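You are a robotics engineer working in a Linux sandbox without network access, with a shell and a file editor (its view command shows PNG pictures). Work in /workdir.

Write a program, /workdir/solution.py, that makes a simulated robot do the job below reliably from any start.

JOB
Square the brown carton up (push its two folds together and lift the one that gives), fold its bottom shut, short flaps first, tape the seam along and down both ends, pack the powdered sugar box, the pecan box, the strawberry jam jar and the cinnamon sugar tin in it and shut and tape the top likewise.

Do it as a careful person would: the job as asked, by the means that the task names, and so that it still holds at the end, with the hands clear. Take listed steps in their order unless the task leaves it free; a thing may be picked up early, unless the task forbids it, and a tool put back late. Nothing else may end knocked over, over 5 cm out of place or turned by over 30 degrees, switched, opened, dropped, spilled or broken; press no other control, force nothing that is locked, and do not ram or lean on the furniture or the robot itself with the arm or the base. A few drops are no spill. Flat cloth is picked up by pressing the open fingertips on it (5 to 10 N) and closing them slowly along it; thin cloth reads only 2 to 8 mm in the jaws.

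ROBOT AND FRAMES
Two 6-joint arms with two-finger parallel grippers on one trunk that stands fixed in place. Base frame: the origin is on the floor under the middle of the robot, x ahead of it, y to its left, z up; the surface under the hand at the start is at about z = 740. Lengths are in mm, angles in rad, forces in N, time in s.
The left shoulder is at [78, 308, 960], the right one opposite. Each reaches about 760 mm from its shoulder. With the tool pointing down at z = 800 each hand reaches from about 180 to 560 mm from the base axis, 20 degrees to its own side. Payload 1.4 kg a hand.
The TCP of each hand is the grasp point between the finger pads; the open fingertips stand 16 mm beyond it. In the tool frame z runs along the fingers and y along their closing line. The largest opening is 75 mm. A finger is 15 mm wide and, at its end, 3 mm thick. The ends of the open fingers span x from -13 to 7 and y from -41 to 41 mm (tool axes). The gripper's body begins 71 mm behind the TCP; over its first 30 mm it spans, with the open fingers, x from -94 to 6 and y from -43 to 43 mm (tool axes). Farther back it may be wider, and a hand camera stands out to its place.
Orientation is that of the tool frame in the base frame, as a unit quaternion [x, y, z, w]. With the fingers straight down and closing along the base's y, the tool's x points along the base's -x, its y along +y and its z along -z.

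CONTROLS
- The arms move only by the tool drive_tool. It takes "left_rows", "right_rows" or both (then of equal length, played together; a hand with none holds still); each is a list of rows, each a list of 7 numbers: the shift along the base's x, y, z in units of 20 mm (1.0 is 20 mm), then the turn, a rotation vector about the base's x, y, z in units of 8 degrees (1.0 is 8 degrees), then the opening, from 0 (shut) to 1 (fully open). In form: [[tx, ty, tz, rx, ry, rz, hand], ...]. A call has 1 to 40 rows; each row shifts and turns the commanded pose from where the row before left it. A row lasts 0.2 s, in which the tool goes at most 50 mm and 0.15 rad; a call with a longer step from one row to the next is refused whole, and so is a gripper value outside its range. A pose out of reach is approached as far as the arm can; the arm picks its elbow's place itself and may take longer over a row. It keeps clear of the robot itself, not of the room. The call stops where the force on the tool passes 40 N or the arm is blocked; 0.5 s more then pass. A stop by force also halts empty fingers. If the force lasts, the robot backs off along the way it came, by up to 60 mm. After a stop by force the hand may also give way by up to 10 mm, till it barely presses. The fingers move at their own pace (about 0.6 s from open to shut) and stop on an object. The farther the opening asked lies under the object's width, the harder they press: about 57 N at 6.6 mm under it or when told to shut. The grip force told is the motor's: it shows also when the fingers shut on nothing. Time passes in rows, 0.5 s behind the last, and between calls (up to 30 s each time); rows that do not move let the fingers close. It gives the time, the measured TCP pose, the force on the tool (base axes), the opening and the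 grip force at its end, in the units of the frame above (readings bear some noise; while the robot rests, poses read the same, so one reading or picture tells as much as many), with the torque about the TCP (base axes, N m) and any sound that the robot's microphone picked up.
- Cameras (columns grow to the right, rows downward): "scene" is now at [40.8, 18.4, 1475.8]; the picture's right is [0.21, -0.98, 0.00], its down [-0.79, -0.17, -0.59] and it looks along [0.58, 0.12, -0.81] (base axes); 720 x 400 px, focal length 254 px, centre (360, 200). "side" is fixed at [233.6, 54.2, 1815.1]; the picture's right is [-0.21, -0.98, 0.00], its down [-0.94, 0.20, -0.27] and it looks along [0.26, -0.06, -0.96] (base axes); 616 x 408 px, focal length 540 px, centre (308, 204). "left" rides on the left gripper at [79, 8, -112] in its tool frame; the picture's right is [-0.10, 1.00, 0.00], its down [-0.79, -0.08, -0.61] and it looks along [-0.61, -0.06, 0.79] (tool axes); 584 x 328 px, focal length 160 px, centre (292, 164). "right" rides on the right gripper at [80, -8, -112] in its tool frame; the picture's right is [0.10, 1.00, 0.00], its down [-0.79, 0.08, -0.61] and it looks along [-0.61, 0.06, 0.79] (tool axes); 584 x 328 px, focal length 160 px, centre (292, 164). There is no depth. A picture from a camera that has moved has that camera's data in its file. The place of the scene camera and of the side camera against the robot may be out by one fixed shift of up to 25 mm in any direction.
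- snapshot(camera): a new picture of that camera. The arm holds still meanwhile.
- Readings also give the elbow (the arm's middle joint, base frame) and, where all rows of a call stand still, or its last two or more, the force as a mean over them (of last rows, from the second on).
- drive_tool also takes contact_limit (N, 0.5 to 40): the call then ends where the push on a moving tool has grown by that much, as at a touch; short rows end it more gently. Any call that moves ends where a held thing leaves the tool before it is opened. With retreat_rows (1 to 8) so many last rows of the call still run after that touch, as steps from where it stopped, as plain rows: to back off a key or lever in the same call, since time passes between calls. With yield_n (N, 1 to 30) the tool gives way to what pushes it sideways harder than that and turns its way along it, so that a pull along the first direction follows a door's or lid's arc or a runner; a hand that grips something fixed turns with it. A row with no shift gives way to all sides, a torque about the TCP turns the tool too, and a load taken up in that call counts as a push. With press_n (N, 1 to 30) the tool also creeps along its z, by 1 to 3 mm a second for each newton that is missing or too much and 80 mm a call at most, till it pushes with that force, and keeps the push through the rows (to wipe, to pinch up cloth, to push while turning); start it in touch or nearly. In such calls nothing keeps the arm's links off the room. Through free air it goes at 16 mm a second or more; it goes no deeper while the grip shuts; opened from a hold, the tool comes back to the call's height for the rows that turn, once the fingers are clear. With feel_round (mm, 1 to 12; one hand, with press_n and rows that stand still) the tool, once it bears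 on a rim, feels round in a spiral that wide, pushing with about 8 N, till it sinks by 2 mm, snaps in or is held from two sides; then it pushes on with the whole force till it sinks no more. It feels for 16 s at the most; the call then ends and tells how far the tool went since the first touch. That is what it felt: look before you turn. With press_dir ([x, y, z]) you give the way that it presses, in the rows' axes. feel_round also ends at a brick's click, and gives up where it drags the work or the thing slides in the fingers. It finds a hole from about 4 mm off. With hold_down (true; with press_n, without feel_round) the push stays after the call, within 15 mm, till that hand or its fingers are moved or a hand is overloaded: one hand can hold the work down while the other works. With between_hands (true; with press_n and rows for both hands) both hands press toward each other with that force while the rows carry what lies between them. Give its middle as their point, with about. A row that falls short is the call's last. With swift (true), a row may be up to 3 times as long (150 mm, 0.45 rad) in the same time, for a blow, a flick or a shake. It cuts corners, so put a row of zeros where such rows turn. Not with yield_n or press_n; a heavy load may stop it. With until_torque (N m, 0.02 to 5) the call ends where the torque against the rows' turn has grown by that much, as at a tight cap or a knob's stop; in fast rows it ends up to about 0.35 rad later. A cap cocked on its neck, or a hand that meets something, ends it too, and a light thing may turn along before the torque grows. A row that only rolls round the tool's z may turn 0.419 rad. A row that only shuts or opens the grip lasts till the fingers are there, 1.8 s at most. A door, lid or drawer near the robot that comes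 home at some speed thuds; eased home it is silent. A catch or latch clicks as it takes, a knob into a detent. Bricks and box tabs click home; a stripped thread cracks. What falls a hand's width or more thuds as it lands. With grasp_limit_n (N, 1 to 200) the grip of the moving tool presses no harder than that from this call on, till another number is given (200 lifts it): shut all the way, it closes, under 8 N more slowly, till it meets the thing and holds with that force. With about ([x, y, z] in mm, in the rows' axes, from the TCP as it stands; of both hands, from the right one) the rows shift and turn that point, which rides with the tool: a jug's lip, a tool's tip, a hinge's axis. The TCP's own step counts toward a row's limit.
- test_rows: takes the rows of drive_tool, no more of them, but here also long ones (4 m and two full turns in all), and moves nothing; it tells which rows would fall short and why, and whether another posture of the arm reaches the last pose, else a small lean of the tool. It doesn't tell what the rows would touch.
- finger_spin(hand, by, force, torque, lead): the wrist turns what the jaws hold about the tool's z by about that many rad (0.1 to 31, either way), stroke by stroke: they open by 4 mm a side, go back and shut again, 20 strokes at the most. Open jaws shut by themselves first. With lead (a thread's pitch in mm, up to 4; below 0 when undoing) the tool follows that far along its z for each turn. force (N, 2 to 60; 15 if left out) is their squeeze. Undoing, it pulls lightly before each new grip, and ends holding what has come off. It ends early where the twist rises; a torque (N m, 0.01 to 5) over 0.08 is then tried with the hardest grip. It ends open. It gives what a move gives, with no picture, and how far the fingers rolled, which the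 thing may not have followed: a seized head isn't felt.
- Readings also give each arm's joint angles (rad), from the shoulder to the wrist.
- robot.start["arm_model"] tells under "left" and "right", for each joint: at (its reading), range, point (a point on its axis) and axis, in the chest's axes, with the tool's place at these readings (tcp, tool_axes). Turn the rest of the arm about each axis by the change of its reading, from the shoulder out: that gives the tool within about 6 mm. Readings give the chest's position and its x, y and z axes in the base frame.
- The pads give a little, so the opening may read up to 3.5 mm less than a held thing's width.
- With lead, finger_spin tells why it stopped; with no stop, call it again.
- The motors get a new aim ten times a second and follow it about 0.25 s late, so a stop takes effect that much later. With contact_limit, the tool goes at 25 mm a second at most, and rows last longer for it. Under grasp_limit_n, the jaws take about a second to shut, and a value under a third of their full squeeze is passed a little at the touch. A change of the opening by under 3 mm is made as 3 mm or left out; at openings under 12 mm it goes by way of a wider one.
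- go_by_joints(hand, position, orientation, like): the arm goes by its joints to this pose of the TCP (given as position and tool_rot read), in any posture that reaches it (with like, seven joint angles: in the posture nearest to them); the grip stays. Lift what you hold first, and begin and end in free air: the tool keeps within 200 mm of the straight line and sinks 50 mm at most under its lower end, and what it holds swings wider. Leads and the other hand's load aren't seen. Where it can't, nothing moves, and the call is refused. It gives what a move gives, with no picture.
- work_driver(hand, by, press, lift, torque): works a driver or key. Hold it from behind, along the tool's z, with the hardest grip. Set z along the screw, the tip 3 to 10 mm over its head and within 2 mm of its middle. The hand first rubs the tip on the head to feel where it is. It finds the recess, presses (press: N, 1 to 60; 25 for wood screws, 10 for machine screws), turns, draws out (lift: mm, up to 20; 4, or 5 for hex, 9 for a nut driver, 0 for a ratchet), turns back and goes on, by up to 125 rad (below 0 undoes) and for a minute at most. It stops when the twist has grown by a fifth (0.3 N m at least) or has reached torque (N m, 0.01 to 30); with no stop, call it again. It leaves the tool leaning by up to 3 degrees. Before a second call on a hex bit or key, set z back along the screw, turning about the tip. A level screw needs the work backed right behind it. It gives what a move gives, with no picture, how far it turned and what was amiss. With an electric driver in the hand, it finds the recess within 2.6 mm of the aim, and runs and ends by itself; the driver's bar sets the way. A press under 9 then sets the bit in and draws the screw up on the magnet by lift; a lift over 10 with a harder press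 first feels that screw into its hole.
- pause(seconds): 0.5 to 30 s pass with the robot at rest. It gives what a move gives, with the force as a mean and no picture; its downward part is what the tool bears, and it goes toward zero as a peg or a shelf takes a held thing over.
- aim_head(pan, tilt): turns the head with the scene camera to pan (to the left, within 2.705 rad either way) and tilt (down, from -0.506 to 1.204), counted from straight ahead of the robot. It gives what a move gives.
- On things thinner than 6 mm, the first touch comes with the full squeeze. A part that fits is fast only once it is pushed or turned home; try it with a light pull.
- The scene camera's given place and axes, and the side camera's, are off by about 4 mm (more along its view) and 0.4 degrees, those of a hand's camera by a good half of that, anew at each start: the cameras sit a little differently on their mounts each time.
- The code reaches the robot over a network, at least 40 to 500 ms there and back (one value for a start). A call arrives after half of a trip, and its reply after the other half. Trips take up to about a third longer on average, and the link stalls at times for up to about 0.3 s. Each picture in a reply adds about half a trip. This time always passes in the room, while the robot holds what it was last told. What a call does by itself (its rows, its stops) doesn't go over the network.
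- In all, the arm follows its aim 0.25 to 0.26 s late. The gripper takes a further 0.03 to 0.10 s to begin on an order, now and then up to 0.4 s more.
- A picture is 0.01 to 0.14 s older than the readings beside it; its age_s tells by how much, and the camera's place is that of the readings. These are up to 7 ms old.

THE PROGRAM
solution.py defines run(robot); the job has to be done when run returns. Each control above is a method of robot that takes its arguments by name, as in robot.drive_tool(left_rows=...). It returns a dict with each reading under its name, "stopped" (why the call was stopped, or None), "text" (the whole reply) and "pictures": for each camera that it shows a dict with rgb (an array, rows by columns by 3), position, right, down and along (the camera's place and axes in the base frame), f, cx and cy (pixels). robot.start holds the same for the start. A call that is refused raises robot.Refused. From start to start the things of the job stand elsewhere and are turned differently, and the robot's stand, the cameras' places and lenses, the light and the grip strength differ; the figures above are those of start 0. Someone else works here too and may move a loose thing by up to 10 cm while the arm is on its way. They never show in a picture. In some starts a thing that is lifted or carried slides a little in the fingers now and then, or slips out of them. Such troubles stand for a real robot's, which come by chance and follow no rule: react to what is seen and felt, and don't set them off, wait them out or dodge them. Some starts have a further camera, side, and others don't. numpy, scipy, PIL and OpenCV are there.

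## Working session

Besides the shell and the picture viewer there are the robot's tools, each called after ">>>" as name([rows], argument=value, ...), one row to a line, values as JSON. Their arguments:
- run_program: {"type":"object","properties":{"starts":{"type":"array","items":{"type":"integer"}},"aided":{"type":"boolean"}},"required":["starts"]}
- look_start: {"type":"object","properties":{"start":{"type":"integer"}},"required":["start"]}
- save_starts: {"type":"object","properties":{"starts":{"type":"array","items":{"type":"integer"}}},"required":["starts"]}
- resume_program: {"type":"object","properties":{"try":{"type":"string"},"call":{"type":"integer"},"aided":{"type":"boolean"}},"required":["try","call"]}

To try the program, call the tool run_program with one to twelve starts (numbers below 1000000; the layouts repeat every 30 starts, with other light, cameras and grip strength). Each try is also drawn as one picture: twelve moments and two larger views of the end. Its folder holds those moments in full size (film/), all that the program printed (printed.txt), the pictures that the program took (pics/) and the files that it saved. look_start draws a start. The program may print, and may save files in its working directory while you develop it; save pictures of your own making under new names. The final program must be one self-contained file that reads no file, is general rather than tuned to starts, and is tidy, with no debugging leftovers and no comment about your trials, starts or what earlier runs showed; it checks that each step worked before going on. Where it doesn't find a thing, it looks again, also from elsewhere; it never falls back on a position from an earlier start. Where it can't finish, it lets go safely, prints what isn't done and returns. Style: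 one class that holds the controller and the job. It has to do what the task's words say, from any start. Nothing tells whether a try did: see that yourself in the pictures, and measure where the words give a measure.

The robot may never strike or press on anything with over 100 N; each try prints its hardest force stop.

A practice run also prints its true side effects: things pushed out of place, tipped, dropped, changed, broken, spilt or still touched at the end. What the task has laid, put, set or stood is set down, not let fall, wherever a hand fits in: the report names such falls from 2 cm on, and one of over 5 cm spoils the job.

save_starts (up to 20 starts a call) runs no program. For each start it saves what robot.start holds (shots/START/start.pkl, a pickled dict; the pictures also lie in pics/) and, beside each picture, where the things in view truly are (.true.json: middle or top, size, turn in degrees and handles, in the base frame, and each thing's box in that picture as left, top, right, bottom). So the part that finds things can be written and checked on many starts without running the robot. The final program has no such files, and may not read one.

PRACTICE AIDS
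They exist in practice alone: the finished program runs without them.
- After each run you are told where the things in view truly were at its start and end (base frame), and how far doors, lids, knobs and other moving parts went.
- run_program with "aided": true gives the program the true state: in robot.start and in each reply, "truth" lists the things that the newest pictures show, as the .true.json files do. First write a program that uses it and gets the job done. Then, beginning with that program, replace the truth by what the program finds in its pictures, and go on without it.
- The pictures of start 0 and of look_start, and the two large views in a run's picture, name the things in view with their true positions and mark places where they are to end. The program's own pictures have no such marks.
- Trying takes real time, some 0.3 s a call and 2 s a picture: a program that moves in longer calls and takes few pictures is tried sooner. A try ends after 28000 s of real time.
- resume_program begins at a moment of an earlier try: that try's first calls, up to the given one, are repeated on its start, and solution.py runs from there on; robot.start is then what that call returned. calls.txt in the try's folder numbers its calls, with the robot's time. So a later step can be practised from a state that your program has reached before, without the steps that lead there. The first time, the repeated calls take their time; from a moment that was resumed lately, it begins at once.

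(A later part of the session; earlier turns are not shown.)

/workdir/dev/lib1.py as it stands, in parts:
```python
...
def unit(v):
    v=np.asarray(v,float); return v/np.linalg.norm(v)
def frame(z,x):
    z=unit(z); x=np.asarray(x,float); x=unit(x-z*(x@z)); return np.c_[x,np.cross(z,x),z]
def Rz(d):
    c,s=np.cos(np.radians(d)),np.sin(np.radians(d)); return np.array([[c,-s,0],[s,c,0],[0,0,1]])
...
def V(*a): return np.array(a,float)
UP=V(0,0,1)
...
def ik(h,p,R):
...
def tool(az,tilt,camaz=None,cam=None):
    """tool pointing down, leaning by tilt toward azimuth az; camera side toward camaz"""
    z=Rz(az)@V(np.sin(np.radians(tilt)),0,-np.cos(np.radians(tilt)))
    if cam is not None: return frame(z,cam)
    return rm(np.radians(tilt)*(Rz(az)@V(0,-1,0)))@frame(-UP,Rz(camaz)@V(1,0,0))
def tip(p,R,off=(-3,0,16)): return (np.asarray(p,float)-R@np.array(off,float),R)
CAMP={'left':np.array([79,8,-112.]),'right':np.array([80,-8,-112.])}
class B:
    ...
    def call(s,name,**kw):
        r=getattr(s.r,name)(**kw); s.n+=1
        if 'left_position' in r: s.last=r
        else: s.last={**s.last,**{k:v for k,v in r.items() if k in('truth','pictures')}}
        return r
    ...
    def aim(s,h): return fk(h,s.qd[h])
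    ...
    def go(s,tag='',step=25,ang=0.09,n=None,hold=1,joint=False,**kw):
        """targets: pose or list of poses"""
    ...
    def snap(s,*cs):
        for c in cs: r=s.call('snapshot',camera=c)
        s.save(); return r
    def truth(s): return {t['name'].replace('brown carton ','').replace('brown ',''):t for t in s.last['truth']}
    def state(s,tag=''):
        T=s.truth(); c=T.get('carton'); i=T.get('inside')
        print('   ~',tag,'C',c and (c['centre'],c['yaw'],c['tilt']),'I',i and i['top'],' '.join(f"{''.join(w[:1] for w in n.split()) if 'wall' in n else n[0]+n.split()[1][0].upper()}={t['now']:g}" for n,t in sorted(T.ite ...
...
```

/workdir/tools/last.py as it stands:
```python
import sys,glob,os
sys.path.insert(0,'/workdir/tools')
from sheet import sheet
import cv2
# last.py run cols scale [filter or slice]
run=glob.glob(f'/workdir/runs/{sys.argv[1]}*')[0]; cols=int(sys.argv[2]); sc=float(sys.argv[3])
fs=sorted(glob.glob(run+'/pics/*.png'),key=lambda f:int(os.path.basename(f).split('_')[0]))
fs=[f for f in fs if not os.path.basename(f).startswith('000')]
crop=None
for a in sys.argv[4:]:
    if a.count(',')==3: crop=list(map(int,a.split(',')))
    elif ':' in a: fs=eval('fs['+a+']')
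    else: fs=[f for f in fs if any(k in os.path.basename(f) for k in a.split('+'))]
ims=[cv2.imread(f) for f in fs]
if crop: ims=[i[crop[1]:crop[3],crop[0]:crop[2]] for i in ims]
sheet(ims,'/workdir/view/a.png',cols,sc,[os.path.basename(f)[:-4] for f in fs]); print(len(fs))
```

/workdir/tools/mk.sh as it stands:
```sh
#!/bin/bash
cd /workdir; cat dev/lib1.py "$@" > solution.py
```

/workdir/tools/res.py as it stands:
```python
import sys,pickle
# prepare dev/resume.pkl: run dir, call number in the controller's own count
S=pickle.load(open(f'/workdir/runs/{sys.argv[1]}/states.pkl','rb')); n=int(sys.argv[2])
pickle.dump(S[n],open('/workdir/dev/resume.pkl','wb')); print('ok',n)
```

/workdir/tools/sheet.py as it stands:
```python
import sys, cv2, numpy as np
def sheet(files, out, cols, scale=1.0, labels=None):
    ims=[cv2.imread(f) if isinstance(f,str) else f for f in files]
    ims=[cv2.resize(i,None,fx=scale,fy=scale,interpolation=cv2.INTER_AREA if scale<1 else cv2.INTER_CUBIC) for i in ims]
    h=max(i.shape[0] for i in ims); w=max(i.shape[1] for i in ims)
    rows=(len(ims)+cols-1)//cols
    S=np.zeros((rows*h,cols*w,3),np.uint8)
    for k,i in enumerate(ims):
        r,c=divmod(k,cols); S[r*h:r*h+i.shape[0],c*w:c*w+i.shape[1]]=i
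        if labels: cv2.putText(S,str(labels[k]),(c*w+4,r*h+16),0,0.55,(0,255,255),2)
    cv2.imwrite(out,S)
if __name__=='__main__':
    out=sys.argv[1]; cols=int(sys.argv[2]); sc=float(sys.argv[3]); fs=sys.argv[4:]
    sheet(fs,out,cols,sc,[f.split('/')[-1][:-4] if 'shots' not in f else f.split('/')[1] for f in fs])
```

View /workdir/view/a.png

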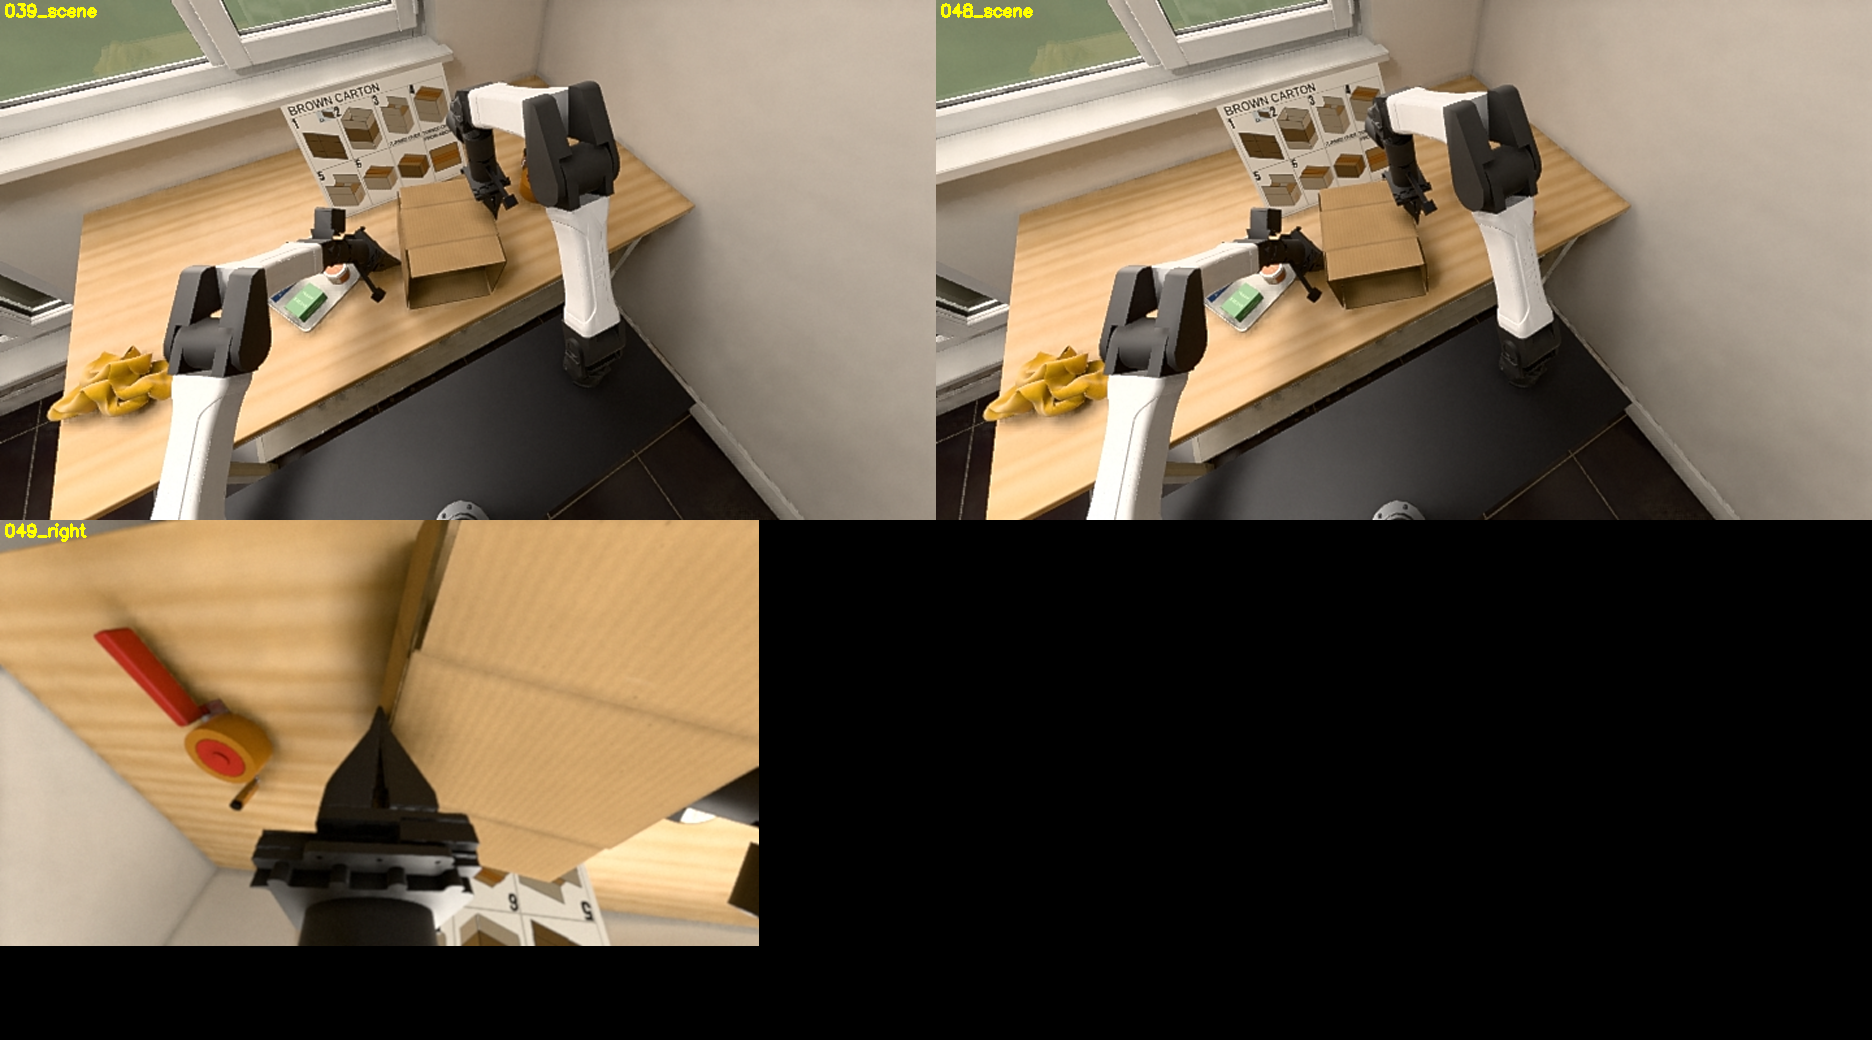

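```bash
cd /workdir
python3 tools/res.py 020_start0 38 && cat > dev/e7.py <<'EOF'
def run(robot):
    b=B(robot); c=b.truth()['carton']
    O=V(*c['centre'][:2],740); Y=c['yaw']; C=Rz(Y); ex=C[:,0]
    P=lambda x,y,z: O+C@V(x,y,z)
    R=b.aim('right')[1]; b.quiet=True
    def arc(a,r=122,o=7):
        a=np.radians(a); return tip(P(100+r*np.cos(a)+o*np.sin(a),0,4+r*np.sin(a)-o*np.cos(a)),R)
    b.go('a',right=arc(35),step=8); b.state()
    b.go('a',right=arc(22,130),step=8); b.state()
    b.quiet=False
    b.go('a',right=arc(10,165),step=8); b.state()
    b.call('pause',seconds=20); b.state()
    b.go('a',right=[arc(10,130),arc(30),arc(50),arc(70),arc(90),arc(100)],step=8); b.state()
    b.call('pause',seconds=30); b.state()
    b.go('a',right=[arc(90),arc(70),arc(50),arc(30),arc(22,130),arc(15,165)],step=8); b.state()
EOF
tools/mk.sh dev/e7.py
```

```text
ok 38
```

>>> resume_program(try="runs/020_start0", call=38, aided=true)

```text
start 0: the program ran to its end; ended at 135 s after 7 calls; force stops 0; side effects: brunch carton is still touched; picture: runs/021_start0/film.png
truly, at the start (base frame, mm): brown carton middle [454.0, -240.0, 742.0], turned -102.0 degrees; powdered sugar box middle [575.0, 171.0, 762.0], turned -152.0 degrees; brown carton inside top [405.0, -230.0, 813.0], turned -102.0 degrees; pecan box middle [491.0, 125.0, 760.0], turned -152.0 degrees; strawberry jam jar middle [622.0, 85.0, 766.0], turned -152.0 degrees; cinnamon sugar tin middle [538.0, 39.0, 764.0], turned -152.0 degrees; brown carton front bottom flap middle [364.0, -221.0, 742.0], turned to 0.0 degrees (shut 90.0, open 0.0); brown carton left bottom flap middle [374.0, -193.0, 748.0], turned to 0.0 degrees (shut 90.0, open 0.0); brown carton back bottom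 flap middle [335.0, -358.0, 751.0], turned to 0.0 degrees (shut 90.0, open 0.0); brown carton left wall middle [460.0, -211.0, 748.0], turned to 2.0 degrees (shut 90.0, open 0.0); brown carton back wall middle [424.0, -377.0, 751.0], turned to 178.0 degrees (shut 90.0, open 0.0); brown carton left top flap middle [545.0, -229.0, 748.0], turned to 0.0 degrees (shut 90.0, open 0.0); brown carton front top flap middle [543.0, -260.0, 742.0], turned to 0.0 degrees (shut 90.0, open 0.0); yellow napkin middle [486.0, 499.0, 764.0], its own corners [[453.0, 529.0, 741.0], [474.0, 381.0, 745.0], [515.0, 525.0, 799.0], [494.0, 623.0, 729.0]], 22% lying open; brown carton back top flap middle [514.0, -396.0, 751.0], turned to 0.0 degrees (shut 90.0, open 0.0); red tape gun middle [509.0, -581.0, 769.0], turned 13.0 degrees
truly, at the end (base frame, mm): brown carton middle [455.0, -208.0, 742.0], turned -101.0 degrees; powdered sugar box middle [575.0, 171.0, 762.0], turned -152.0 degrees; brown carton inside top [406.0, -198.0, 813.0], turned -101.0 degrees; pecan box middle [491.0, 125.0, 760.0], turned -152.0 degrees; strawberry jam jar middle [622.0, 85.0, 766.0], turned -152.0 degrees; cinnamon sugar tin middle [538.0, 39.0, 764.0], turned -152.0 degrees; brown carton left wall middle [464.0, -165.0, 786.0], turned to 35.5 degrees (shut 90.0, open 0.0); brown carton left top flap middle [549.0, -181.0, 786.0], turned to -0.0 degrees (shut 90.0, open 0.0); brown carton right wall middle [424.0, -363.0, 783.0], turned to 35.5 degrees (shut 90.0, open 0.0); brown carton right bottom flap middle [339.0, -346.0, 783.0], turned to -0.0 degrees (shut 90.0, open 0.0); brown carton left bottom flap middle [378.0, -148.0, 786.0], turned to 0.0 degrees (shut 90.0, open 0.0); brown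 carton front top flap middle [545.0, -226.0, 742.0], turned to 0.7 degrees (shut 90.0, open 0.0); brown carton back wall middle [433.0, -320.0, 827.0], turned to 144.5 degrees (shut 90.0, open 0.0); brown carton front bottom flap middle [365.0, -190.0, 742.0], turned to 0.2 degrees (shut 90.0, open 0.0); brown carton back bottom flap middle [343.0, -302.0, 827.0], turned to 0.0 degrees (shut 90.0, open 0.0); brown carton back top flap middle [523.0, -337.0, 827.0], turned to -0.0 degrees (shut 90.0, open 0.0)
truly, parts that move: brown carton front bottom flap turns from 90 (shut) to 0 (open) degrees: 0 at the start, 0 to 0.2 on the way, 0.2 at the end; brown carton left bottom flap turns from 90 (shut) to 0 (open) degrees: 0 at the start, 0 to 0 on the way, 0 at the end; brown carton back bottom flap turns from 90 (shut) to 0 (open) degrees: 0 at the start, 0 to 0 on the way, 0 at the end; brown carton left wall turns from 90 (shut) to 0 (open) degrees: 2 at the start, 2 to 96.2 on the way, 35.5 at the end; brown carton back wall turns from 90 (shut) to 0 (open) degrees: 178 at the start, 83.8 to 178 on the way, 144.5 at the end; brown carton left top flap turns from 90 (shut) to 0 (open) degrees: 0 at the start, -0.1 to 0 on the way, -0 at the end; brown carton front top flap turns from 90 (shut) to 0 (open) degrees: 0 at the start, 0 to 0.8 on the way, 0.7 at the end; brown carton back top flap turns from 90 (shut) to 0 (open) degrees: 0 at the start, 0 to 0 on the way, -0 at the end
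   ~  C ([460.0, -208.0, 742.0], -104.0, 0) I [412.0, -195.0, 814.0] bB=0 fB=0.1 lB=0 rB=-0 bT=-0 fT=0.7 lT=-0.1 bw=138.3 lw=41.7 rw=41.7
   ~  C ([459.0, -208.0, 742.0], -104.0, 0) I [411.0, -196.0, 814.0] bB=0 fB=0.1 lB=0 rB=-0 bT=-0 fT=0.7 lT=-0.1 bw=150 lw=30 rw=30
#41 a r t70 p [ 381.4 -462.3  779.8] e [-7.5 -1.  -2. ] dq [ 0.2  0.3  0.5  0.6 -1.9  0.3] F [-3.3  2.5  1.1] w 0.0 
   ~  C ([459.0, -208.0, 742.0], -104.0, 0) I [411.0, -196.0, 813.0] bB=0 fB=0.1 lB=0 rB=-0 bT=-0 fT=0.7 lT=-0.1 bw=151.8 lw=28.2 rw=28.2
   ~  C ([459.0, -208.0, 742.0], -104.0, 0) I [411.0, -196.0, 813.0] bB=0 fB=0.1 lB=0 rB=-0 bT=-0 fT=0.7 lT=-0.1 bw=151.8 lw=28.2 rw=28.2
#43 a r t97 p [ 429.1 -297.5  883.4] e [-5.9 -8.2  2. ] dq [-0.2 -0.2  0.2  1.3 -2.5  0.1] F [-11.1  -3.   -1.8] w 0.0 
   ~  C ([458.0, -210.0, 754.0], -98.0, 6) I [409.0, -195.0, 824.0] bB=0 fB=0.1 lB=0 rB=-0 bT=-0 fT=0.7 lT=-0 bw=86.6 lw=93.4 rw=93.4
   ~  C ([459.0, -210.0, 754.0], -98.0, 6) I [410.0, -196.0, 824.0] bB=0 fB=0.1 lB=0 rB=-0 bT=-0 fT=0.7 lT=-0 bw=85.7 lw=94.3 rw=94.3
#45 a r t134 p [ 387.2 -462.3  797.7] e [-2.4 -3.5  1.7] dq [ 0.1  0.1 -0.3  0.6 -1.9  0.7] F [-6.6  2.7  1.4] w 0.0 
   ~  C ([455.0, -208.0, 742.0], -101.0, 0) I [406.0, -198.0, 813.0] bB=0 fB=0.2 lB=0 rB=-0 bT=-0 fT=0.7 lT=-0 bw=144.5 lw=35.5 rw=35.5
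```

```bash
cd /workdir && python3 tools/res.py 021_start0 45 && cat > dev/e7.py <<'EOF'
def run(robot):
    b=B(robot); c=b.truth()['carton']
    O=V(*c['centre'][:2],740); Y=c['yaw']; C=Rz(Y); ex=C[:,0]
    P=lambda x,y,z: O+C@V(x,y,z)
    R=b.aim('right')[1]; b.quiet=True
    def arc(a,r=122,o=7):
        a=np.radians(a); return tip(P(100+r*np.cos(a)+o*np.sin(a),0,4+r*np.sin(a)-o*np.cos(a)),R)
    for n in (2,6):
        b.go('a',right=[arc(25,130),arc(35),arc(50),arc(70,118),arc(90,112),arc(97,112)],step=8); b.state()
        for i in range(n): b.call('pause',seconds=30)
        b.state()
        b.go('a',right=[arc(90,112),arc(70,118),arc(50),arc(30),arc(22,130),arc(15,165)],step=8); b.state()
    b.call('pause',seconds=30); b.state()
EOF
tools/mk.sh dev/e7.py
```

```text
ok 45
```

>>> resume_program(try="runs/021_start0", call=45, aided=true)

```text
start 0: the program ran to its end; ended at 436 s after 13 calls; force stops 0; side effects: brunch carton is still touched; picture: runs/022_start0/film.png
truly, at the start (base frame, mm): brown carton middle [454.0, -240.0, 742.0], turned -102.0 degrees; powdered sugar box middle [575.0, 171.0, 762.0], turned -152.0 degrees; brown carton inside top [405.0, -230.0, 813.0], turned -102.0 degrees; pecan box middle [491.0, 125.0, 760.0], turned -152.0 degrees; strawberry jam jar middle [622.0, 85.0, 766.0], turned -152.0 degrees; cinnamon sugar tin middle [538.0, 39.0, 764.0], turned -152.0 degrees; brown carton front bottom flap middle [364.0, -221.0, 742.0], turned to 0.0 degrees (shut 90.0, open 0.0); brown carton left bottom flap middle [374.0, -193.0, 748.0], turned to 0.0 degrees (shut 90.0, open 0.0); brown carton back bottom flap middle [335.0, -358.0, 751.0], turned to 0.0 degrees (shut 90.0, open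 0.0); brown carton left wall middle [460.0, -211.0, 748.0], turned to 2.0 degrees (shut 90.0, open 0.0); brown carton back wall middle [424.0, -377.0, 751.0], turned to 178.0 degrees (shut 90.0, open 0.0); brown carton left top flap middle [545.0, -229.0, 748.0], turned to 0.0 degrees (shut 90.0, open 0.0); brown carton front top flap middle [543.0, -260.0, 742.0], turned to 0.0 degrees (shut 90.0, open 0.0); yellow napkin middle [486.0, 499.0, 764.0], its own corners [[453.0, 529.0, 741.0], [474.0, 381.0, 745.0], [515.0, 525.0, 799.0], [494.0, 623.0, 729.0]], 22% lying open; brown carton back top flap middle [514.0, -396.0, 751.0], turned to 0.0 degrees (shut 90.0, open 0.0); red tape gun middle [509.0, -581.0, 769.0], turned 13.0 degrees
truly, at the end (base frame, mm): powdered sugar box middle [575.0, 171.0, 762.0], turned -152.0 degrees; brown carton inside top [405.0, -199.0, 813.0], turned -100.0 degrees; pecan box middle [491.0, 125.0, 760.0], turned -152.0 degrees; strawberry jam jar middle [622.0, 85.0, 766.0], turned -152.0 degrees; cinnamon sugar tin middle [538.0, 39.0, 764.0], turned -152.0 degrees; brown carton left wall middle [462.0, -164.0, 787.0], turned to 37.1 degrees (shut 90.0, open 0.0); brown carton left top flap middle [548.0, -179.0, 788.0], turned to -0.0 degrees (shut 90.0, open 0.0); brown carton right wall middle [425.0, -363.0, 784.0], turned to 37.1 degrees (shut 90.0, open 0.0); brown carton right bottom flap middle [339.0, -347.0, 784.0], turned to -0.0 degrees (shut 90.0, open 0.0); brown carton left bottom flap middle [376.0, -148.0, 787.0], turned to 0.0 degrees (shut 90.0, open 0.0); brown carton back wall middle [434.0, -318.0, 830.0], turned to 142.9 degrees (shut 90.0, open 0.0); brown carton front bottom flap middle [364.0,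 -192.0, 742.0], turned to 0.2 degrees (shut 90.0, open 0.0); red tape gun middle [509.0, -581.0, 769.0], turned 13.0 degrees; brown carton back bottom flap middle [344.0, -301.0, 830.0], turned to 0.0 degrees (shut 90.0, open 0.0); brown carton back top flap middle [523.0, -334.0, 830.0], turned to 0.0 degrees (shut 90.0, open 0.0); toppings tray middle [556.0, 106.0, 746.0], turned -152.0 degrees
truly, parts that move: brown carton front bottom flap turns from 90 (shut) to 0 (open) degrees: 0 at the start, 0 to 0.2 on the way, 0.2 at the end; brown carton left bottom flap turns from 90 (shut) to 0 (open) degrees: 0 at the start, 0 to 0 on the way, 0 at the end; brown carton back bottom flap turns from 90 (shut) to 0 (open) degrees: 0 at the start, 0 to 0 on the way, 0 at the end; brown carton left wall turns from 90 (shut) to 0 (open) degrees: 2 at the start, 2 to 95.4 on the way, 37.1 at the end; brown carton back wall turns from 90 (shut) to 0 (open) degrees: 178 at the start, 84.6 to 178 on the way, 142.9 at the end; brown carton left top flap turns from 90 (shut) to 0 (open) degrees: 0 at the start, -0.1 to 0 on the way, -0 at the end; brown carton front top flap turns from 90 (shut) to 0 (open) degrees: 0 at the start, 0 to 0 on the way, 0 at the end; brown carton back top flap turns from 90 (shut) to 0 (open) degrees: 0 at the start, 0 to 0 on the way, 0 at the end
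   ~  C ([455.0, -209.0, 746.0], -100.0, 1) I None bB=0 fB=0.2 lB=0 rB=-0 bT=-0 lT=-0 bw=86.5 lw=93.5 rw=93.5
   ~  C ([456.0, -209.0, 746.0], -100.0, 2) I None bB=0 fB=0.1 lB=0 rB=-0 bT=-0 lT=-0 bw=85 lw=95 rw=95
   ~  C ([454.0, -208.0, 742.0], -101.0, 0) I None bB=0 fB=0.2 lB=0 rB=-0 bT=-0 lT=-0 bw=145.3 lw=34.7 rw=34.7
   ~  C ([455.0, -209.0, 749.0], -99.0, 4) I None bB=0 fB=0.2 lB=0 rB=-0 bT=-0 lT=-0 bw=85.9 lw=94.1 rw=94.1
   ~  C ([456.0, -210.0, 749.0], -99.0, 3) I None bB=0 fB=0.2 lB=0 rB=-0 bT=0 lT=-0 bw=84.6 lw=95.4 rw=95.4
   ~  C ([454.0, -208.0, 742.0], -100.0, 0) I None bB=0 fB=0.2 lB=0 rB=-0 bT=0 lT=-0 bw=142.9 lw=37.1 rw=37.1
   ~  C ([454.0, -208.0, 742.0], -100.0, 0) I None bB=0 fB=0.2 lB=0 rB=-0 bT=0 lT=-0 bw=142.9 lw=37.1 rw=37.1
```

```bash
cd /workdir && python3 tools/res.py 021_start0 45 && cat > dev/e7.py <<'EOF'
def run(robot):
    b=B(robot); c=b.truth()['carton']
    O=V(*c['centre'][:2],740); Y=c['yaw']; C=Rz(Y); ex=C[:,0]
    P=lambda x,y,z: O+C@V(x,y,z)
    R=b.aim('right')[1]; b.quiet=True
    def arc(a,r=122,o=7,R=R,off=(-3,0,16)):
        a=np.radians(a); return tip(P(100+r*np.cos(a)+o*np.sin(a),0,4+r*np.sin(a)-o*np.cos(a)),R,off)
    b.go('a',right=[arc(25,130),arc(35),arc(50),arc(70,118),arc(85,118)],step=8); b.state()
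    R2=tool(Y,0,camaz=Y); S=(-30,0,-12)
    b.go('roll',right=arc(92,142,2,R2,S),step=8); b.state()
    b.snap('scene','right')
    b.quiet=False
    b.go('pr',right=arc(98,142,2,R2,S),fr=-UP*7,step=4); b.state()
    p,RL=b.aim('left')
    b.go('l',left=[(p-ex*30+UP*30,RL),(p-ex*120+UP*150,RL),(V(380,200,960),tool(-30,20,camaz=180))],fl=(0,0,0)); b.state()
    for a in (110,125,140):
        b.go(f'a{a}',right=arc(a,142,2,R2,S),step=6); b.state()
    b.snap('scene','right')
    b.go('back',right=[arc(a,142,2,R2,S) for a in (125,110,95,80)],fr=-UP*2,step=6); b.state()
    b.go('back',right=[arc(a,160,2,R2,S) for a in (65,50,40)],fr=-UP*0,step=6); b.state()
EOF
tools/mk.sh dev/e7.py
```

```text
ok 45
```

>>> resume_program(try="runs/021_start0", call=45, aided=true)

```text
start 0: the program ran to its end; ended at 169 s after 13 calls; force stops 0; side effects: none; picture: runs/023_start0/film.png
truly, at the start (base frame, mm): brown carton middle [454.0, -240.0, 742.0], turned -102.0 degrees; powdered sugar box middle [575.0, 171.0, 762.0], turned -152.0 degrees; brown carton inside top [405.0, -230.0, 813.0], turned -102.0 degrees; pecan box middle [491.0, 125.0, 760.0], turned -152.0 degrees; strawberry jam jar middle [622.0, 85.0, 766.0], turned -152.0 degrees; cinnamon sugar tin middle [538.0, 39.0, 764.0], turned -152.0 degrees; brown carton front bottom flap middle [364.0, -221.0, 742.0], turned to 0.0 degrees (shut 90.0, open 0.0); brown carton left bottom flap middle [374.0, -193.0, 748.0], turned to 0.0 degrees (shut 90.0, open 0.0); brown carton back bottom flap middle [335.0, -358.0, 751.0], turned to 0.0 degrees (shut 90.0, open 0.0); brown carton left wall middle [460.0, -211.0, 748.0], turned to 2.0 degrees (shut 90.0, open 0.0); brown carton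 back wall middle [424.0, -377.0, 751.0], turned to 178.0 degrees (shut 90.0, open 0.0); brown carton left top flap middle [545.0, -229.0, 748.0], turned to 0.0 degrees (shut 90.0, open 0.0); brown carton front top flap middle [543.0, -260.0, 742.0], turned to 0.0 degrees (shut 90.0, open 0.0); yellow napkin middle [486.0, 499.0, 764.0], its own corners [[453.0, 529.0, 741.0], [474.0, 381.0, 745.0], [515.0, 525.0, 799.0], [494.0, 623.0, 729.0]], 22% lying open; brown carton back top flap middle [514.0, -396.0, 751.0], turned to 0.0 degrees (shut 90.0, open 0.0); red tape gun middle [509.0, -581.0, 769.0], turned 13.0 degrees
truly, at the end (base frame, mm): brown carton middle [439.0, -147.0, 742.0], turned -106.0 degrees; powdered sugar box middle [575.0, 171.0, 762.0], turned -152.0 degrees; pecan box middle [491.0, 125.0, 760.0], turned -152.0 degrees; strawberry jam jar middle [622.0, 85.0, 766.0], turned -152.0 degrees; cinnamon sugar tin middle [536.0, 45.0, 764.0], turned -154.0 degrees; brown carton right top flap middle [492.0, -284.0, 811.0], turned to 0.2 degrees (shut 90.0, open 0.0); red tape gun middle [509.0, -581.0, 769.0], turned 13.0 degrees; brown carton right bottom flap middle [323.0, -237.0, 811.0], turned to -0.0 degrees (shut 90.0, open 0.0); brown carton back top flap middle [518.0, -202.0, 882.0], turned to -0.0 degrees (shut 90.0, open 0.0); brown carton back wall middle [430.0, -178.0, 882.0], turned to 103.1 degrees (shut 90.0, open 0.0); brown carton left bottom flap middle [378.0, -41.0, 812.0], turned to 0.0 degrees (shut 90.0, open 0.0); toppings tray middle [556.0, 106.0, 746.0], turned -152.0 degrees; brown carton back bottom flap middle [342.0, -153.0, 882.0], turned to 0.0 degrees (shut 90.0, open 0.0); brown carton left wall middle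 [462.0, -64.0, 812.0], turned to 76.9 degrees (shut 90.0, open 0.0); brown carton front bottom flap middle [351.0, -123.0, 742.0], turned to 0.7 degrees (shut 90.0, open 0.0); brown carton left top flap middle [546.0, -88.0, 812.0], turned to -0.0 degrees (shut 90.0, open 0.0)
truly, parts that move: brown carton front bottom flap turns from 90 (shut) to 0 (open) degrees: 0 at the start, 0 to 0.7 on the way, 0.7 at the end; brown carton left bottom flap turns from 90 (shut) to 0 (open) degrees: 0 at the start, 0 to 0 on the way, 0 at the end; brown carton back bottom flap turns from 90 (shut) to 0 (open) degrees: 0 at the start, 0 to 0 on the way, 0 at the end; brown carton left wall turns from 90 (shut) to 0 (open) degrees: 2 at the start, 2 to 128.9 on the way, 76.9 at the end; brown carton back wall turns from 90 (shut) to 0 (open) degrees: 178 at the start, 51.1 to 178 on the way, 103.1 at the end; brown carton left top flap turns from 90 (shut) to 0 (open) degrees: 0 at the start, 0 to 0 on the way, -0 at the end; brown carton front top flap turns from 90 (shut) to 0 (open) degrees: 0 at the start, 0 to 0.7 on the way, 0.7 at the end; brown carton back top flap turns from 90 (shut) to 0 (open) degrees: 0 at the start, 0 to 0 on the way, -0 at the end
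   ~  C ([455.0, -209.0, 743.0], -100.0, 1) I None bB=0 fB=0.2 lB=0 rB=-0 bT=-0 lT=-0 rT=0.2 bw=94.7 lw=85.3 rw=85.3
   ~  C ([438.0, -200.0, 743.0], -111.0, 1) I None bB=0 fB=0.7 lB=0 rB=-0 bT=-0 lT=-0 rT=0.2 bw=89 lw=91 rw=91
#50 pr r t146 p [ 430.1 -320.1  866.8] e [-3.4 -1.9 -6.1] dq [-0.3  0.9  0.1  0.3 -0.2  0.4] F [-8.1 -2.6  5.6] w 0.0 
   ~  C ([437.0, -199.0, 743.0], -111.0, 1) I None bB=0 fB=0.7 lB=0 rB=-0 bT=-0 fT=0.7 lT=-0 rT=0.2 bw=80.9 lw=99.1 rw=99.1
#51 l l t151 p [382.8 202.2 957.5] e [ 2.9  2.2 -2.5] dq [ 0.2  0.6 -0.3 -0.2  0.6 -0.3] F [ 4.7 -2.   1.7] w 0.0 
   ~  C ([434.0, -199.0, 742.0], -110.0, 0) I None bB=0 fB=0.7 lB=0 rB=-0 bT=-0 fT=0.7 lT=-0 rT=0.2 bw=79.7 lw=100.3 rw=100.3
#52 a110 r t153 p [ 432.3 -287.4  856. ] e [ -6.7   2.4 -10.1] dq [-0.1  1.2  0.5  0.2  1.2  0.3] F [-7.9 -2.8  3. ] w 0.0 
   ~  C ([437.0, -152.0, 742.0], -106.0, 0) I None bB=0 fB=0.7 lB=0 rB=-0 bT=-0 fT=0.7 lT=-0 rT=0.2 bw=84.2 lw=95.8 rw=95.8
#53 a125 r t155 p [ 441.9 -254.1  840. ] e [-3.5  3.2 -9.5] dq [-0.1  1.1  0.3 -0.4  1.4  0.4] F [-7.9 -2.7  3.5] w 0.0 
   ~  C ([438.0, -149.0, 742.0], -106.0, 0) I None bB=0 fB=0.7 lB=0 rB=-0 bT=-0 fT=0.7 lT=-0 rT=0.2 bw=67.4 lw=112.6 rw=112.6
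#54 a140 r t157 p [ 446.6 -226.5  814. ] e [ -4.1   3.6 -10.8] dq [-0.1  1.1  0.6 -0.8  1.8  0.3] F [-6.2 -2.3  3.3] w 0.0 
   ~  C ([438.0, -148.0, 742.0], -106.0, 0) I None bB=0 fB=0.7 lB=0 rB=-0 bT=-0 fT=0.7 lT=-0 rT=0.2 bw=51.1 lw=128.9 rw=128.9
#57 back r t164 p [ 417.7 -355.1  858.9] e [ -7.4   6.6 -12.6] dq [0.3 1.6 0.6 0.4 1.4 0.4] F [ 8.8  0.5 -0.9] w 0.0 
   ~  C ([439.0, -147.0, 742.0], -106.0, 0) I [391.0, -134.0, 813.0] bB=0 fB=0.7 lB=0 rB=-0 bT=-0 rT=0.2 bw=103.1 rw=76.9
#58 back r t169 p [ 404.6 -452.3  832.2] e [-1.9  4.9 -1.1] dq [ 0.2  0.3 -0.5  1.3  1.1  0.6] F [0.1 1.3 3. ] w 0.0 
   ~  C ([439.0, -147.0, 742.0], -106.0, 0) I [391.0, -134.0, 813.0] bB=0 lB=0 rB=-0 bT=-0 rT=0.2 bw=103.1 lw=76.9 rw=76.9
```

```bash
cd /workdir
python3 tools/res.py 023_start0 58 && cat > dev/e7.py <<'EOF'
def run(robot):
    b=B(robot)
    O=V(439,-147,740); Y=-106; C=Rz(Y); ex=C[:,0]
    P=lambda x,y,z: O+C@V(x,y,z)
    b.quiet=True
    R=tool(Y+90,0,camaz=Y)
    b.go('r',right=[(b.aim('right')[0]+UP*100,None),tip(P(60,10,165),R)])
    RL=tool(-40,75,cam=V(-1,-1,0))
    print(ik('left',*tip(P(20,-160,105),RL)),ik('left',*tip(P(20,-105,165),RL)))
    b.go('l',left=tip(P(-20,-175,200),RL),joint=True)
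    b.go('l',left=[tip(P(-10,-165,105),RL),tip(P(20,-108,105),RL)],right=tip(P(60,10,135),R))
    b.snap('scene'); b.state()
    b.quiet=False
    for z in (135,150,165):
        b.go('l',left=tip(P(20,-105,z),RL),step=6); b.state()
    b.snap('scene')
    b.go('l',left=[tip(P(20,-105,110),RL),tip(P(-10,-165,105),RL),tip(P(-60,-175,200),RL)],step=12); b.state()
EOF
tools/mk.sh dev/e7.py
```

```text
ok 58
```

>>> resume_program(try="runs/023_start0", call=58, aided=true)

```text
start 0: the program ran to its end; ended at 187 s after 9 calls; force stops 0; side effects: brunch carton back is still touched; picture: runs/024_start0/film.png
truly, at the start (base frame, mm): brown carton middle [454.0, -240.0, 742.0], turned -102.0 degrees; powdered sugar box middle [575.0, 171.0, 762.0], turned -152.0 degrees; brown carton inside top [405.0, -230.0, 813.0], turned -102.0 degrees; pecan box middle [491.0, 125.0, 760.0], turned -152.0 degrees; strawberry jam jar middle [622.0, 85.0, 766.0], turned -152.0 degrees; cinnamon sugar tin middle [538.0, 39.0, 764.0], turned -152.0 degrees; brown carton front bottom flap middle [364.0, -221.0, 742.0], turned to 0.0 degrees (shut 90.0, open 0.0); brown carton left bottom flap middle [374.0, -193.0, 748.0], turned to 0.0 degrees (shut 90.0, open 0.0); brown carton back bottom flap middle [335.0, -358.0, 751.0], turned to 0.0 degrees (shut 90.0, open 0.0); brown carton left wall middle [460.0, -211.0, 748.0], turned to 2.0 degrees (shut 90.0, open 0.0); brown carton back wall middle [424.0, -377.0, 751.0], turned to 178.0 degrees (shut 90.0, open 0.0); brown carton left top flap middle [545.0, -229.0, 748.0], turned to 0.0 degrees (shut 90.0, open 0.0); brown carton front top flap middle [543.0, -260.0, 742.0], turned to 0.0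 degrees (shut 90.0, open 0.0); yellow napkin middle [486.0, 499.0, 764.0], its own corners [[453.0, 529.0, 741.0], [474.0, 381.0, 745.0], [515.0, 525.0, 799.0], [494.0, 623.0, 729.0]], 22% lying open; brown carton back top flap middle [514.0, -396.0, 751.0], turned to 0.0 degrees (shut 90.0, open 0.0); red tape gun middle [509.0, -581.0, 769.0], turned 13.0 degrees
truly, at the end (base frame, mm): powdered sugar box middle [575.0, 171.0, 762.0], turned -152.0 degrees; brown carton inside top [408.0, -126.0, 813.0], turned -111.0 degrees; pecan box middle [491.0, 125.0, 760.0], turned -152.0 degrees; strawberry jam jar middle [622.0, 85.0, 766.0], turned -152.0 degrees; cinnamon sugar tin middle [536.0, 45.0, 764.0], turned -154.0 degrees; brown carton back wall middle [438.0, -187.0, 877.0], turned to 109.5 degrees (shut 90.0, open 0.0); brown carton back bottom flap middle [352.0, -154.0, 877.0], turned to 0.3 degrees (shut 90.0, open 0.0); brown carton back top flap middle [523.0, -220.0, 877.0], turned to -0.0 degrees (shut 90.0, open 0.0); brown carton right wall middle [409.0, -260.0, 809.0], turned to 70.5 degrees (shut 90.0, open 0.0); brown carton right bottom flap middle [328.0, -228.0, 809.0], turned to -0.0 degrees (shut 90.0, open 0.0); brown carton front bottom flap middle [369.0, -110.0, 742.0], turned to 0.7 degrees (shut 90.0, open 0.0); brown carton left bottom flap middle [401.0, -39.0, 810.0], turned to 0.0 degrees (shut 90.0, open 0.0); brown carton right top flap middle [491.0, -292.0, 809.0], turned to 0.2 degrees (shut 90.0, open 0.0); brown carton left wall middle [483.0, -70.0, 810.0], turned to 70.5 degrees (shut 90.0, open 0.0); brown carton left top flap middle [564.0, -102.0, 810.0], turned to -0.0 degrees (shut 90.0, open 0.0); toppings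 tray middle [556.0, 106.0, 746.0], turned -152.0 degrees
truly, parts that move: brown carton front bottom flap turns from 90 (shut) to 0 (open) degrees: 0 at the start, 0 to 0.7 on the way, 0.7 at the end; brown carton left bottom flap turns from 90 (shut) to 0 (open) degrees: 0 at the start, 0 to 0 on the way, 0 at the end; brown carton back bottom flap turns from 90 (shut) to 0 (open) degrees: 0 at the start, -4.5 to 0.3 on the way, 0.3 at the end; brown carton left wall turns from 90 (shut) to 0 (open) degrees: 2 at the start, 2 to 128.9 on the way, 70.5 at the end; brown carton back wall turns from 90 (shut) to 0 (open) degrees: 178 at the start, 51.1 to 178 on the way, 109.5 at the end; brown carton left top flap turns from 90 (shut) to 0 (open) degrees: 0 at the start, 0 to 0 on the way, -0 at the end; brown carton front top flap turns from 90 (shut) to 0 (open) degrees: 0 at the start, 0 to 0 on the way, 0 at the end; brown carton back top flap turns from 90 (shut) to 0 (open) degrees: 0 at the start, 0 to 0 on the way, -0 at the end
(array([-68.2,  39.5, 145. , -77.6,  27.1, -96.6]), np.float64(10.351966794945298)) (array([-60.7,  27.6, 137.2, -58.7,  20. , -94.3]), np.float64(23.705098143278136))
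   ~  C ([439.0, -147.0, 742.0], -106.0, 0) I None bB=0 fB=0.7 lB=0 rB=-0 bT=-0 lT=-0 rT=0.2 bw=105.4 lw=74.6 rw=74.6
#63 l l t182 p [ 324.3 -128.   864.5] e [  5.5   1.6 -14.6] dq [ 0.4  2.9 -0.9 -1.2  0.7  0.8] F [-2.7  2.  -4.9] w 0.0 
   ~  C ([447.0, -145.0, 742.0], -109.0, 0) I None bB=-0.7 fB=0.7 lB=0 rB=-0 bT=-0 lT=-0 rT=0.2 bw=107.6 lw=72.4 rw=72.4
#64 l l t184 p [ 324.  -127.4  871.9] e [  5.2   2.2 -22.2] dq [ 0.4  3.3 -1.1  0.1  0.5  0.9] F [ 0.2 -1.7 -7.1] w 0.0 
   ~  C ([449.0, -144.0, 742.0], -110.0, 0) I None bB=-3.1 fB=0.7 lB=0 rB=-0 bT=-0 lT=-0 rT=0.2 bw=108 lw=72 rw=72
#65 l l t185 p [ 323.7 -126.6  882.3] e [  4.9   3.  -26.8] dq [ 0.5  3.4 -1.1  0.9  0.4  1. ] F [-0.1 -0.8 -7.9] w 0.0 
   ~  C ([452.0, -144.0, 742.0], -111.0, 0) I [406.0, -126.0, 814.0] bB=-4.5 fB=0.7 lB=0 rB=-0 bT=-0 lT=-0 rT=0.2 bw=108.7 lw=71.3 rw=71.3
#67 l l t187 p [ 325.5 -131.3  856.1] e [0.3 0.2 0.1] dq [0. 0. 0. 0. 0. 0.] F [-0.8 -1.8  2.5] w 0.0 
   >> left hand out of reach, approached as far as the arm can: row 6 (row 6: the arm would meet the robot's body; short by 11.0 mm and 0.017 rad)
   ~  C ([454.0, -144.0, 742.0], -111.0, 0) I [408.0, -126.0, 813.0] bB=0.3 fB=0.7 lB=0 rB=-0 bT=-0 lT=-0 rT=0.2 bw=109.5 lw=70.5 rw=70.5
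```

```bash
cd /workdir
cat > dev/e8.py <<'EOF'
def look(h,pos,at,up):
    # tool pose that puts the hand camera at pos looking at 'at'
    a=unit(V(*at)-V(*pos)); 
    Rc=frame(a,up)      # x: picture up
    Rt=Rc@frame(V(-0.61,0.06 if h=='right' else -0.06,0.79),V(0.79,-0.08 if h=='right' else 0.08,0.61)).T
    return V(*pos)-Rt@CAMP[h],Rt
def run(robot):
    b=B(robot); g=b.truth()['red tape gun']; print(g)
    O=V(*g['centre'][:2],740); C=Rz(g['yaw']); P=lambda x,y,z: O+C@V(x,y,z)
    b.quiet=True
    for pos,at,up in [(P(0,0,230),P(0,0,0),C@V(0,1,0)),(P(100,0,200),P(110,0,0),C@V(0,1,0)),(P(-90,0,200),P(-90,0,0),C@V(0,1,0)),
                      (P(90,130,130),P(100,0,40),C@V(-1,0,0)),(P(-30,130,130),P(-20,0,40),C@V(-1,0,0)),(P(60,-130,150),P(60,0,20),C@V(-1,0,0))]:
        best=None
        for a in range(0,360,15):
            p,R=look('right',pos,at,Rz(a)@up); q,m=ik('right',p,R)
            low=min((p+R@V(*x))[2] for x in [(0,0,16),(-94,43,-71),(-94,-43,-71)])
            m=min(m,(low-815)/2)
            if best is None or m>best[0]: best=(m,p,R,a)
        print(best[0],best[3])
        if best[0]>0:
            b.go('up',right=(V(380,-480,930),tool(-30,20,camaz=150)),joint=True,gr=0)
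            b.go('l',right=best[1:3],joint=True); b.snap('right')
EOF
tools/mk.sh dev/e8.py
```

```text
(no output)
```

>>> run_program(starts=[0], aided=true)

```text
start 0: the program ran to its end; ended at 8 s after 3 calls; force stops 0; side effects: none; picture: runs/025_start0/film.png
truly, at the start (base frame, mm): brown carton middle [454.0, -240.0, 742.0], turned -102.0 degrees; powdered sugar box middle [575.0, 171.0, 762.0], turned -152.0 degrees; brown carton inside top [405.0, -230.0, 813.0], turned -102.0 degrees; pecan box middle [491.0, 125.0, 760.0], turned -152.0 degrees; strawberry jam jar middle [622.0, 85.0, 766.0], turned -152.0 degrees; cinnamon sugar tin middle [538.0, 39.0, 764.0], turned -152.0 degrees; brown carton front bottom flap middle [364.0, -221.0, 742.0], turned to 0.0 degrees (shut 90.0, open 0.0); brown carton left bottom flap middle [374.0, -193.0, 748.0], turned to 0.0 degrees (shut 90.0, open 0.0); brown carton back bottom flap middle [335.0, -358.0, 751.0], turned to 0.0 degrees (shut 90.0, open 0.0); brown carton left wall middle [460.0, -211.0, 748.0], turned to 2.0 degrees (shut 90.0, open 0.0); brown carton back wall middle [424.0, -377.0, 751.0], turned to 178.0 degrees (shut 90.0, open 0.0); brown carton left top flap middle [545.0, -229.0, 748.0], turned to 0.0 degrees (shut 90.0, open 0.0); brown carton front top flap middle [543.0, -260.0, 742.0], turned to 0.0 degrees (shut 90.0, open 0.0); yellow napkin middle [486.0, 499.0, 764.0], its own corners [[453.0, 529.0, 741.0], [474.0, 381.0, 745.0], [515.0, 525.0, 799.0], [494.0, 623.0, 729.0]], 22% lying open; brown carton back top flap middle [514.0, -396.0, 751.0], turned to 0.0 degrees (shut 90.0, open 0.0); red tape gun middle [509.0, -581.0, 769.0],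 turned 13.0 degrees
truly, at the end (base frame, mm): brown carton middle [454.0, -240.0, 742.0], turned -102.0 degrees; powdered sugar box middle [575.0, 171.0, 762.0], turned -152.0 degrees; brown carton inside top [405.0, -230.0, 813.0], turned -102.0 degrees; pecan box middle [491.0, 125.0, 760.0], turned -152.0 degrees; strawberry jam jar middle [622.0, 85.0, 766.0], turned -152.0 degrees; cinnamon sugar tin middle [538.0, 39.0, 764.0], turned -152.0 degrees; red tape gun middle [509.0, -581.0, 769.0], turned 13.0 degrees; brown carton back top flap middle [514.0, -396.0, 751.0], turned to 0.0 degrees (shut 90.0, open 0.0); brown carton right wall middle [418.0, -407.0, 744.0], turned to 2.0 degrees (shut 90.0, open 0.0); brown carton back wall middle [424.0, -377.0, 751.0], turned to 178.0 degrees (shut 90.0, open 0.0); brown carton right bottom flap middle [333.0, -388.0, 744.0], turned to -0.0 degrees (shut 90.0, open 0.0); yellow napkin middle [486.0, 499.0, 764.0], its own corners [[453.0, 529.0, 741.0], [474.0, 381.0, 745.0], [515.0, 525.0, 799.0], [494.0, 623.0, 729.0]], 22% lying open; brown carton back bottom flap middle [335.0, -358.0, 751.0], turned to 0.0 degrees (shut 90.0, open 0.0); brown carton front top flap middle [543.0, -260.0, 742.0], turned to 0.0 degrees (shut 90.0, open 0.0); brown carton left top flap middle [545.0, -229.0, 748.0], turned to 0.0 degrees (shut 90.0, open 0.0); brown carton left wall middle [460.0, -211.0, 748.0], turned to 2.0 degrees (shut 90.0, open 0.0)
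truly, parts that move: brown carton front bottom flap turns from 90 (shut) to 0 (open) degrees: 0 at the start, 0 to 0 on the way, 0 at the end; brown carton left bottom flap turns from 90 (shut) to 0 (open) degrees: 0 at the start, 0 to 0 on the way, 0 at the end; brown carton back bottom flap turns from 90 (shut) to 0 (open) degrees: 0 at the start, 0 to 0 on the way, 0 at the end; brown carton left wall turns from 90 (shut) to 0 (open) degrees: 2 at the start, 2 to 2 on the way, 2 at the end; brown carton back wall turns from 90 (shut) to 0 (open) degrees: 178 at the start, 178 to 178 on the way, 178 at the end; brown carton left top flap turns from 90 (shut) to 0 (open) degrees: 0 at the start, 0 to 0 on the way, 0 at the end; brown carton front top flap turns from 90 (shut) to 0 (open) degrees: 0 at the start, 0 to 0 on the way, 0 at the end; brown carton back top flap turns from 90 (shut) to 0 (open) degrees: 0 at the start, 0 to 0 on the way, 0 at the end
{'name': 'red tape gun', 'centre': [509.0, -581.0, 769.0], 'size': [307.0, 125.0, 58.0], 'yaw': 13.0, 'tilt': 0, 'foot_top_z': [740.0, 798.0], 'handles': [[421.0, -619.0, 769.0]]}
2.2924788718120226 150
-12.252261554880022 285
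-12.707521128187977 120
-17.85444501849281 225
-17.85444501849281 225
-29.938079724271176 105
```

```bash
cd /workdir && python3 tools/last.py 025 2 1.5
```

```text
1
```

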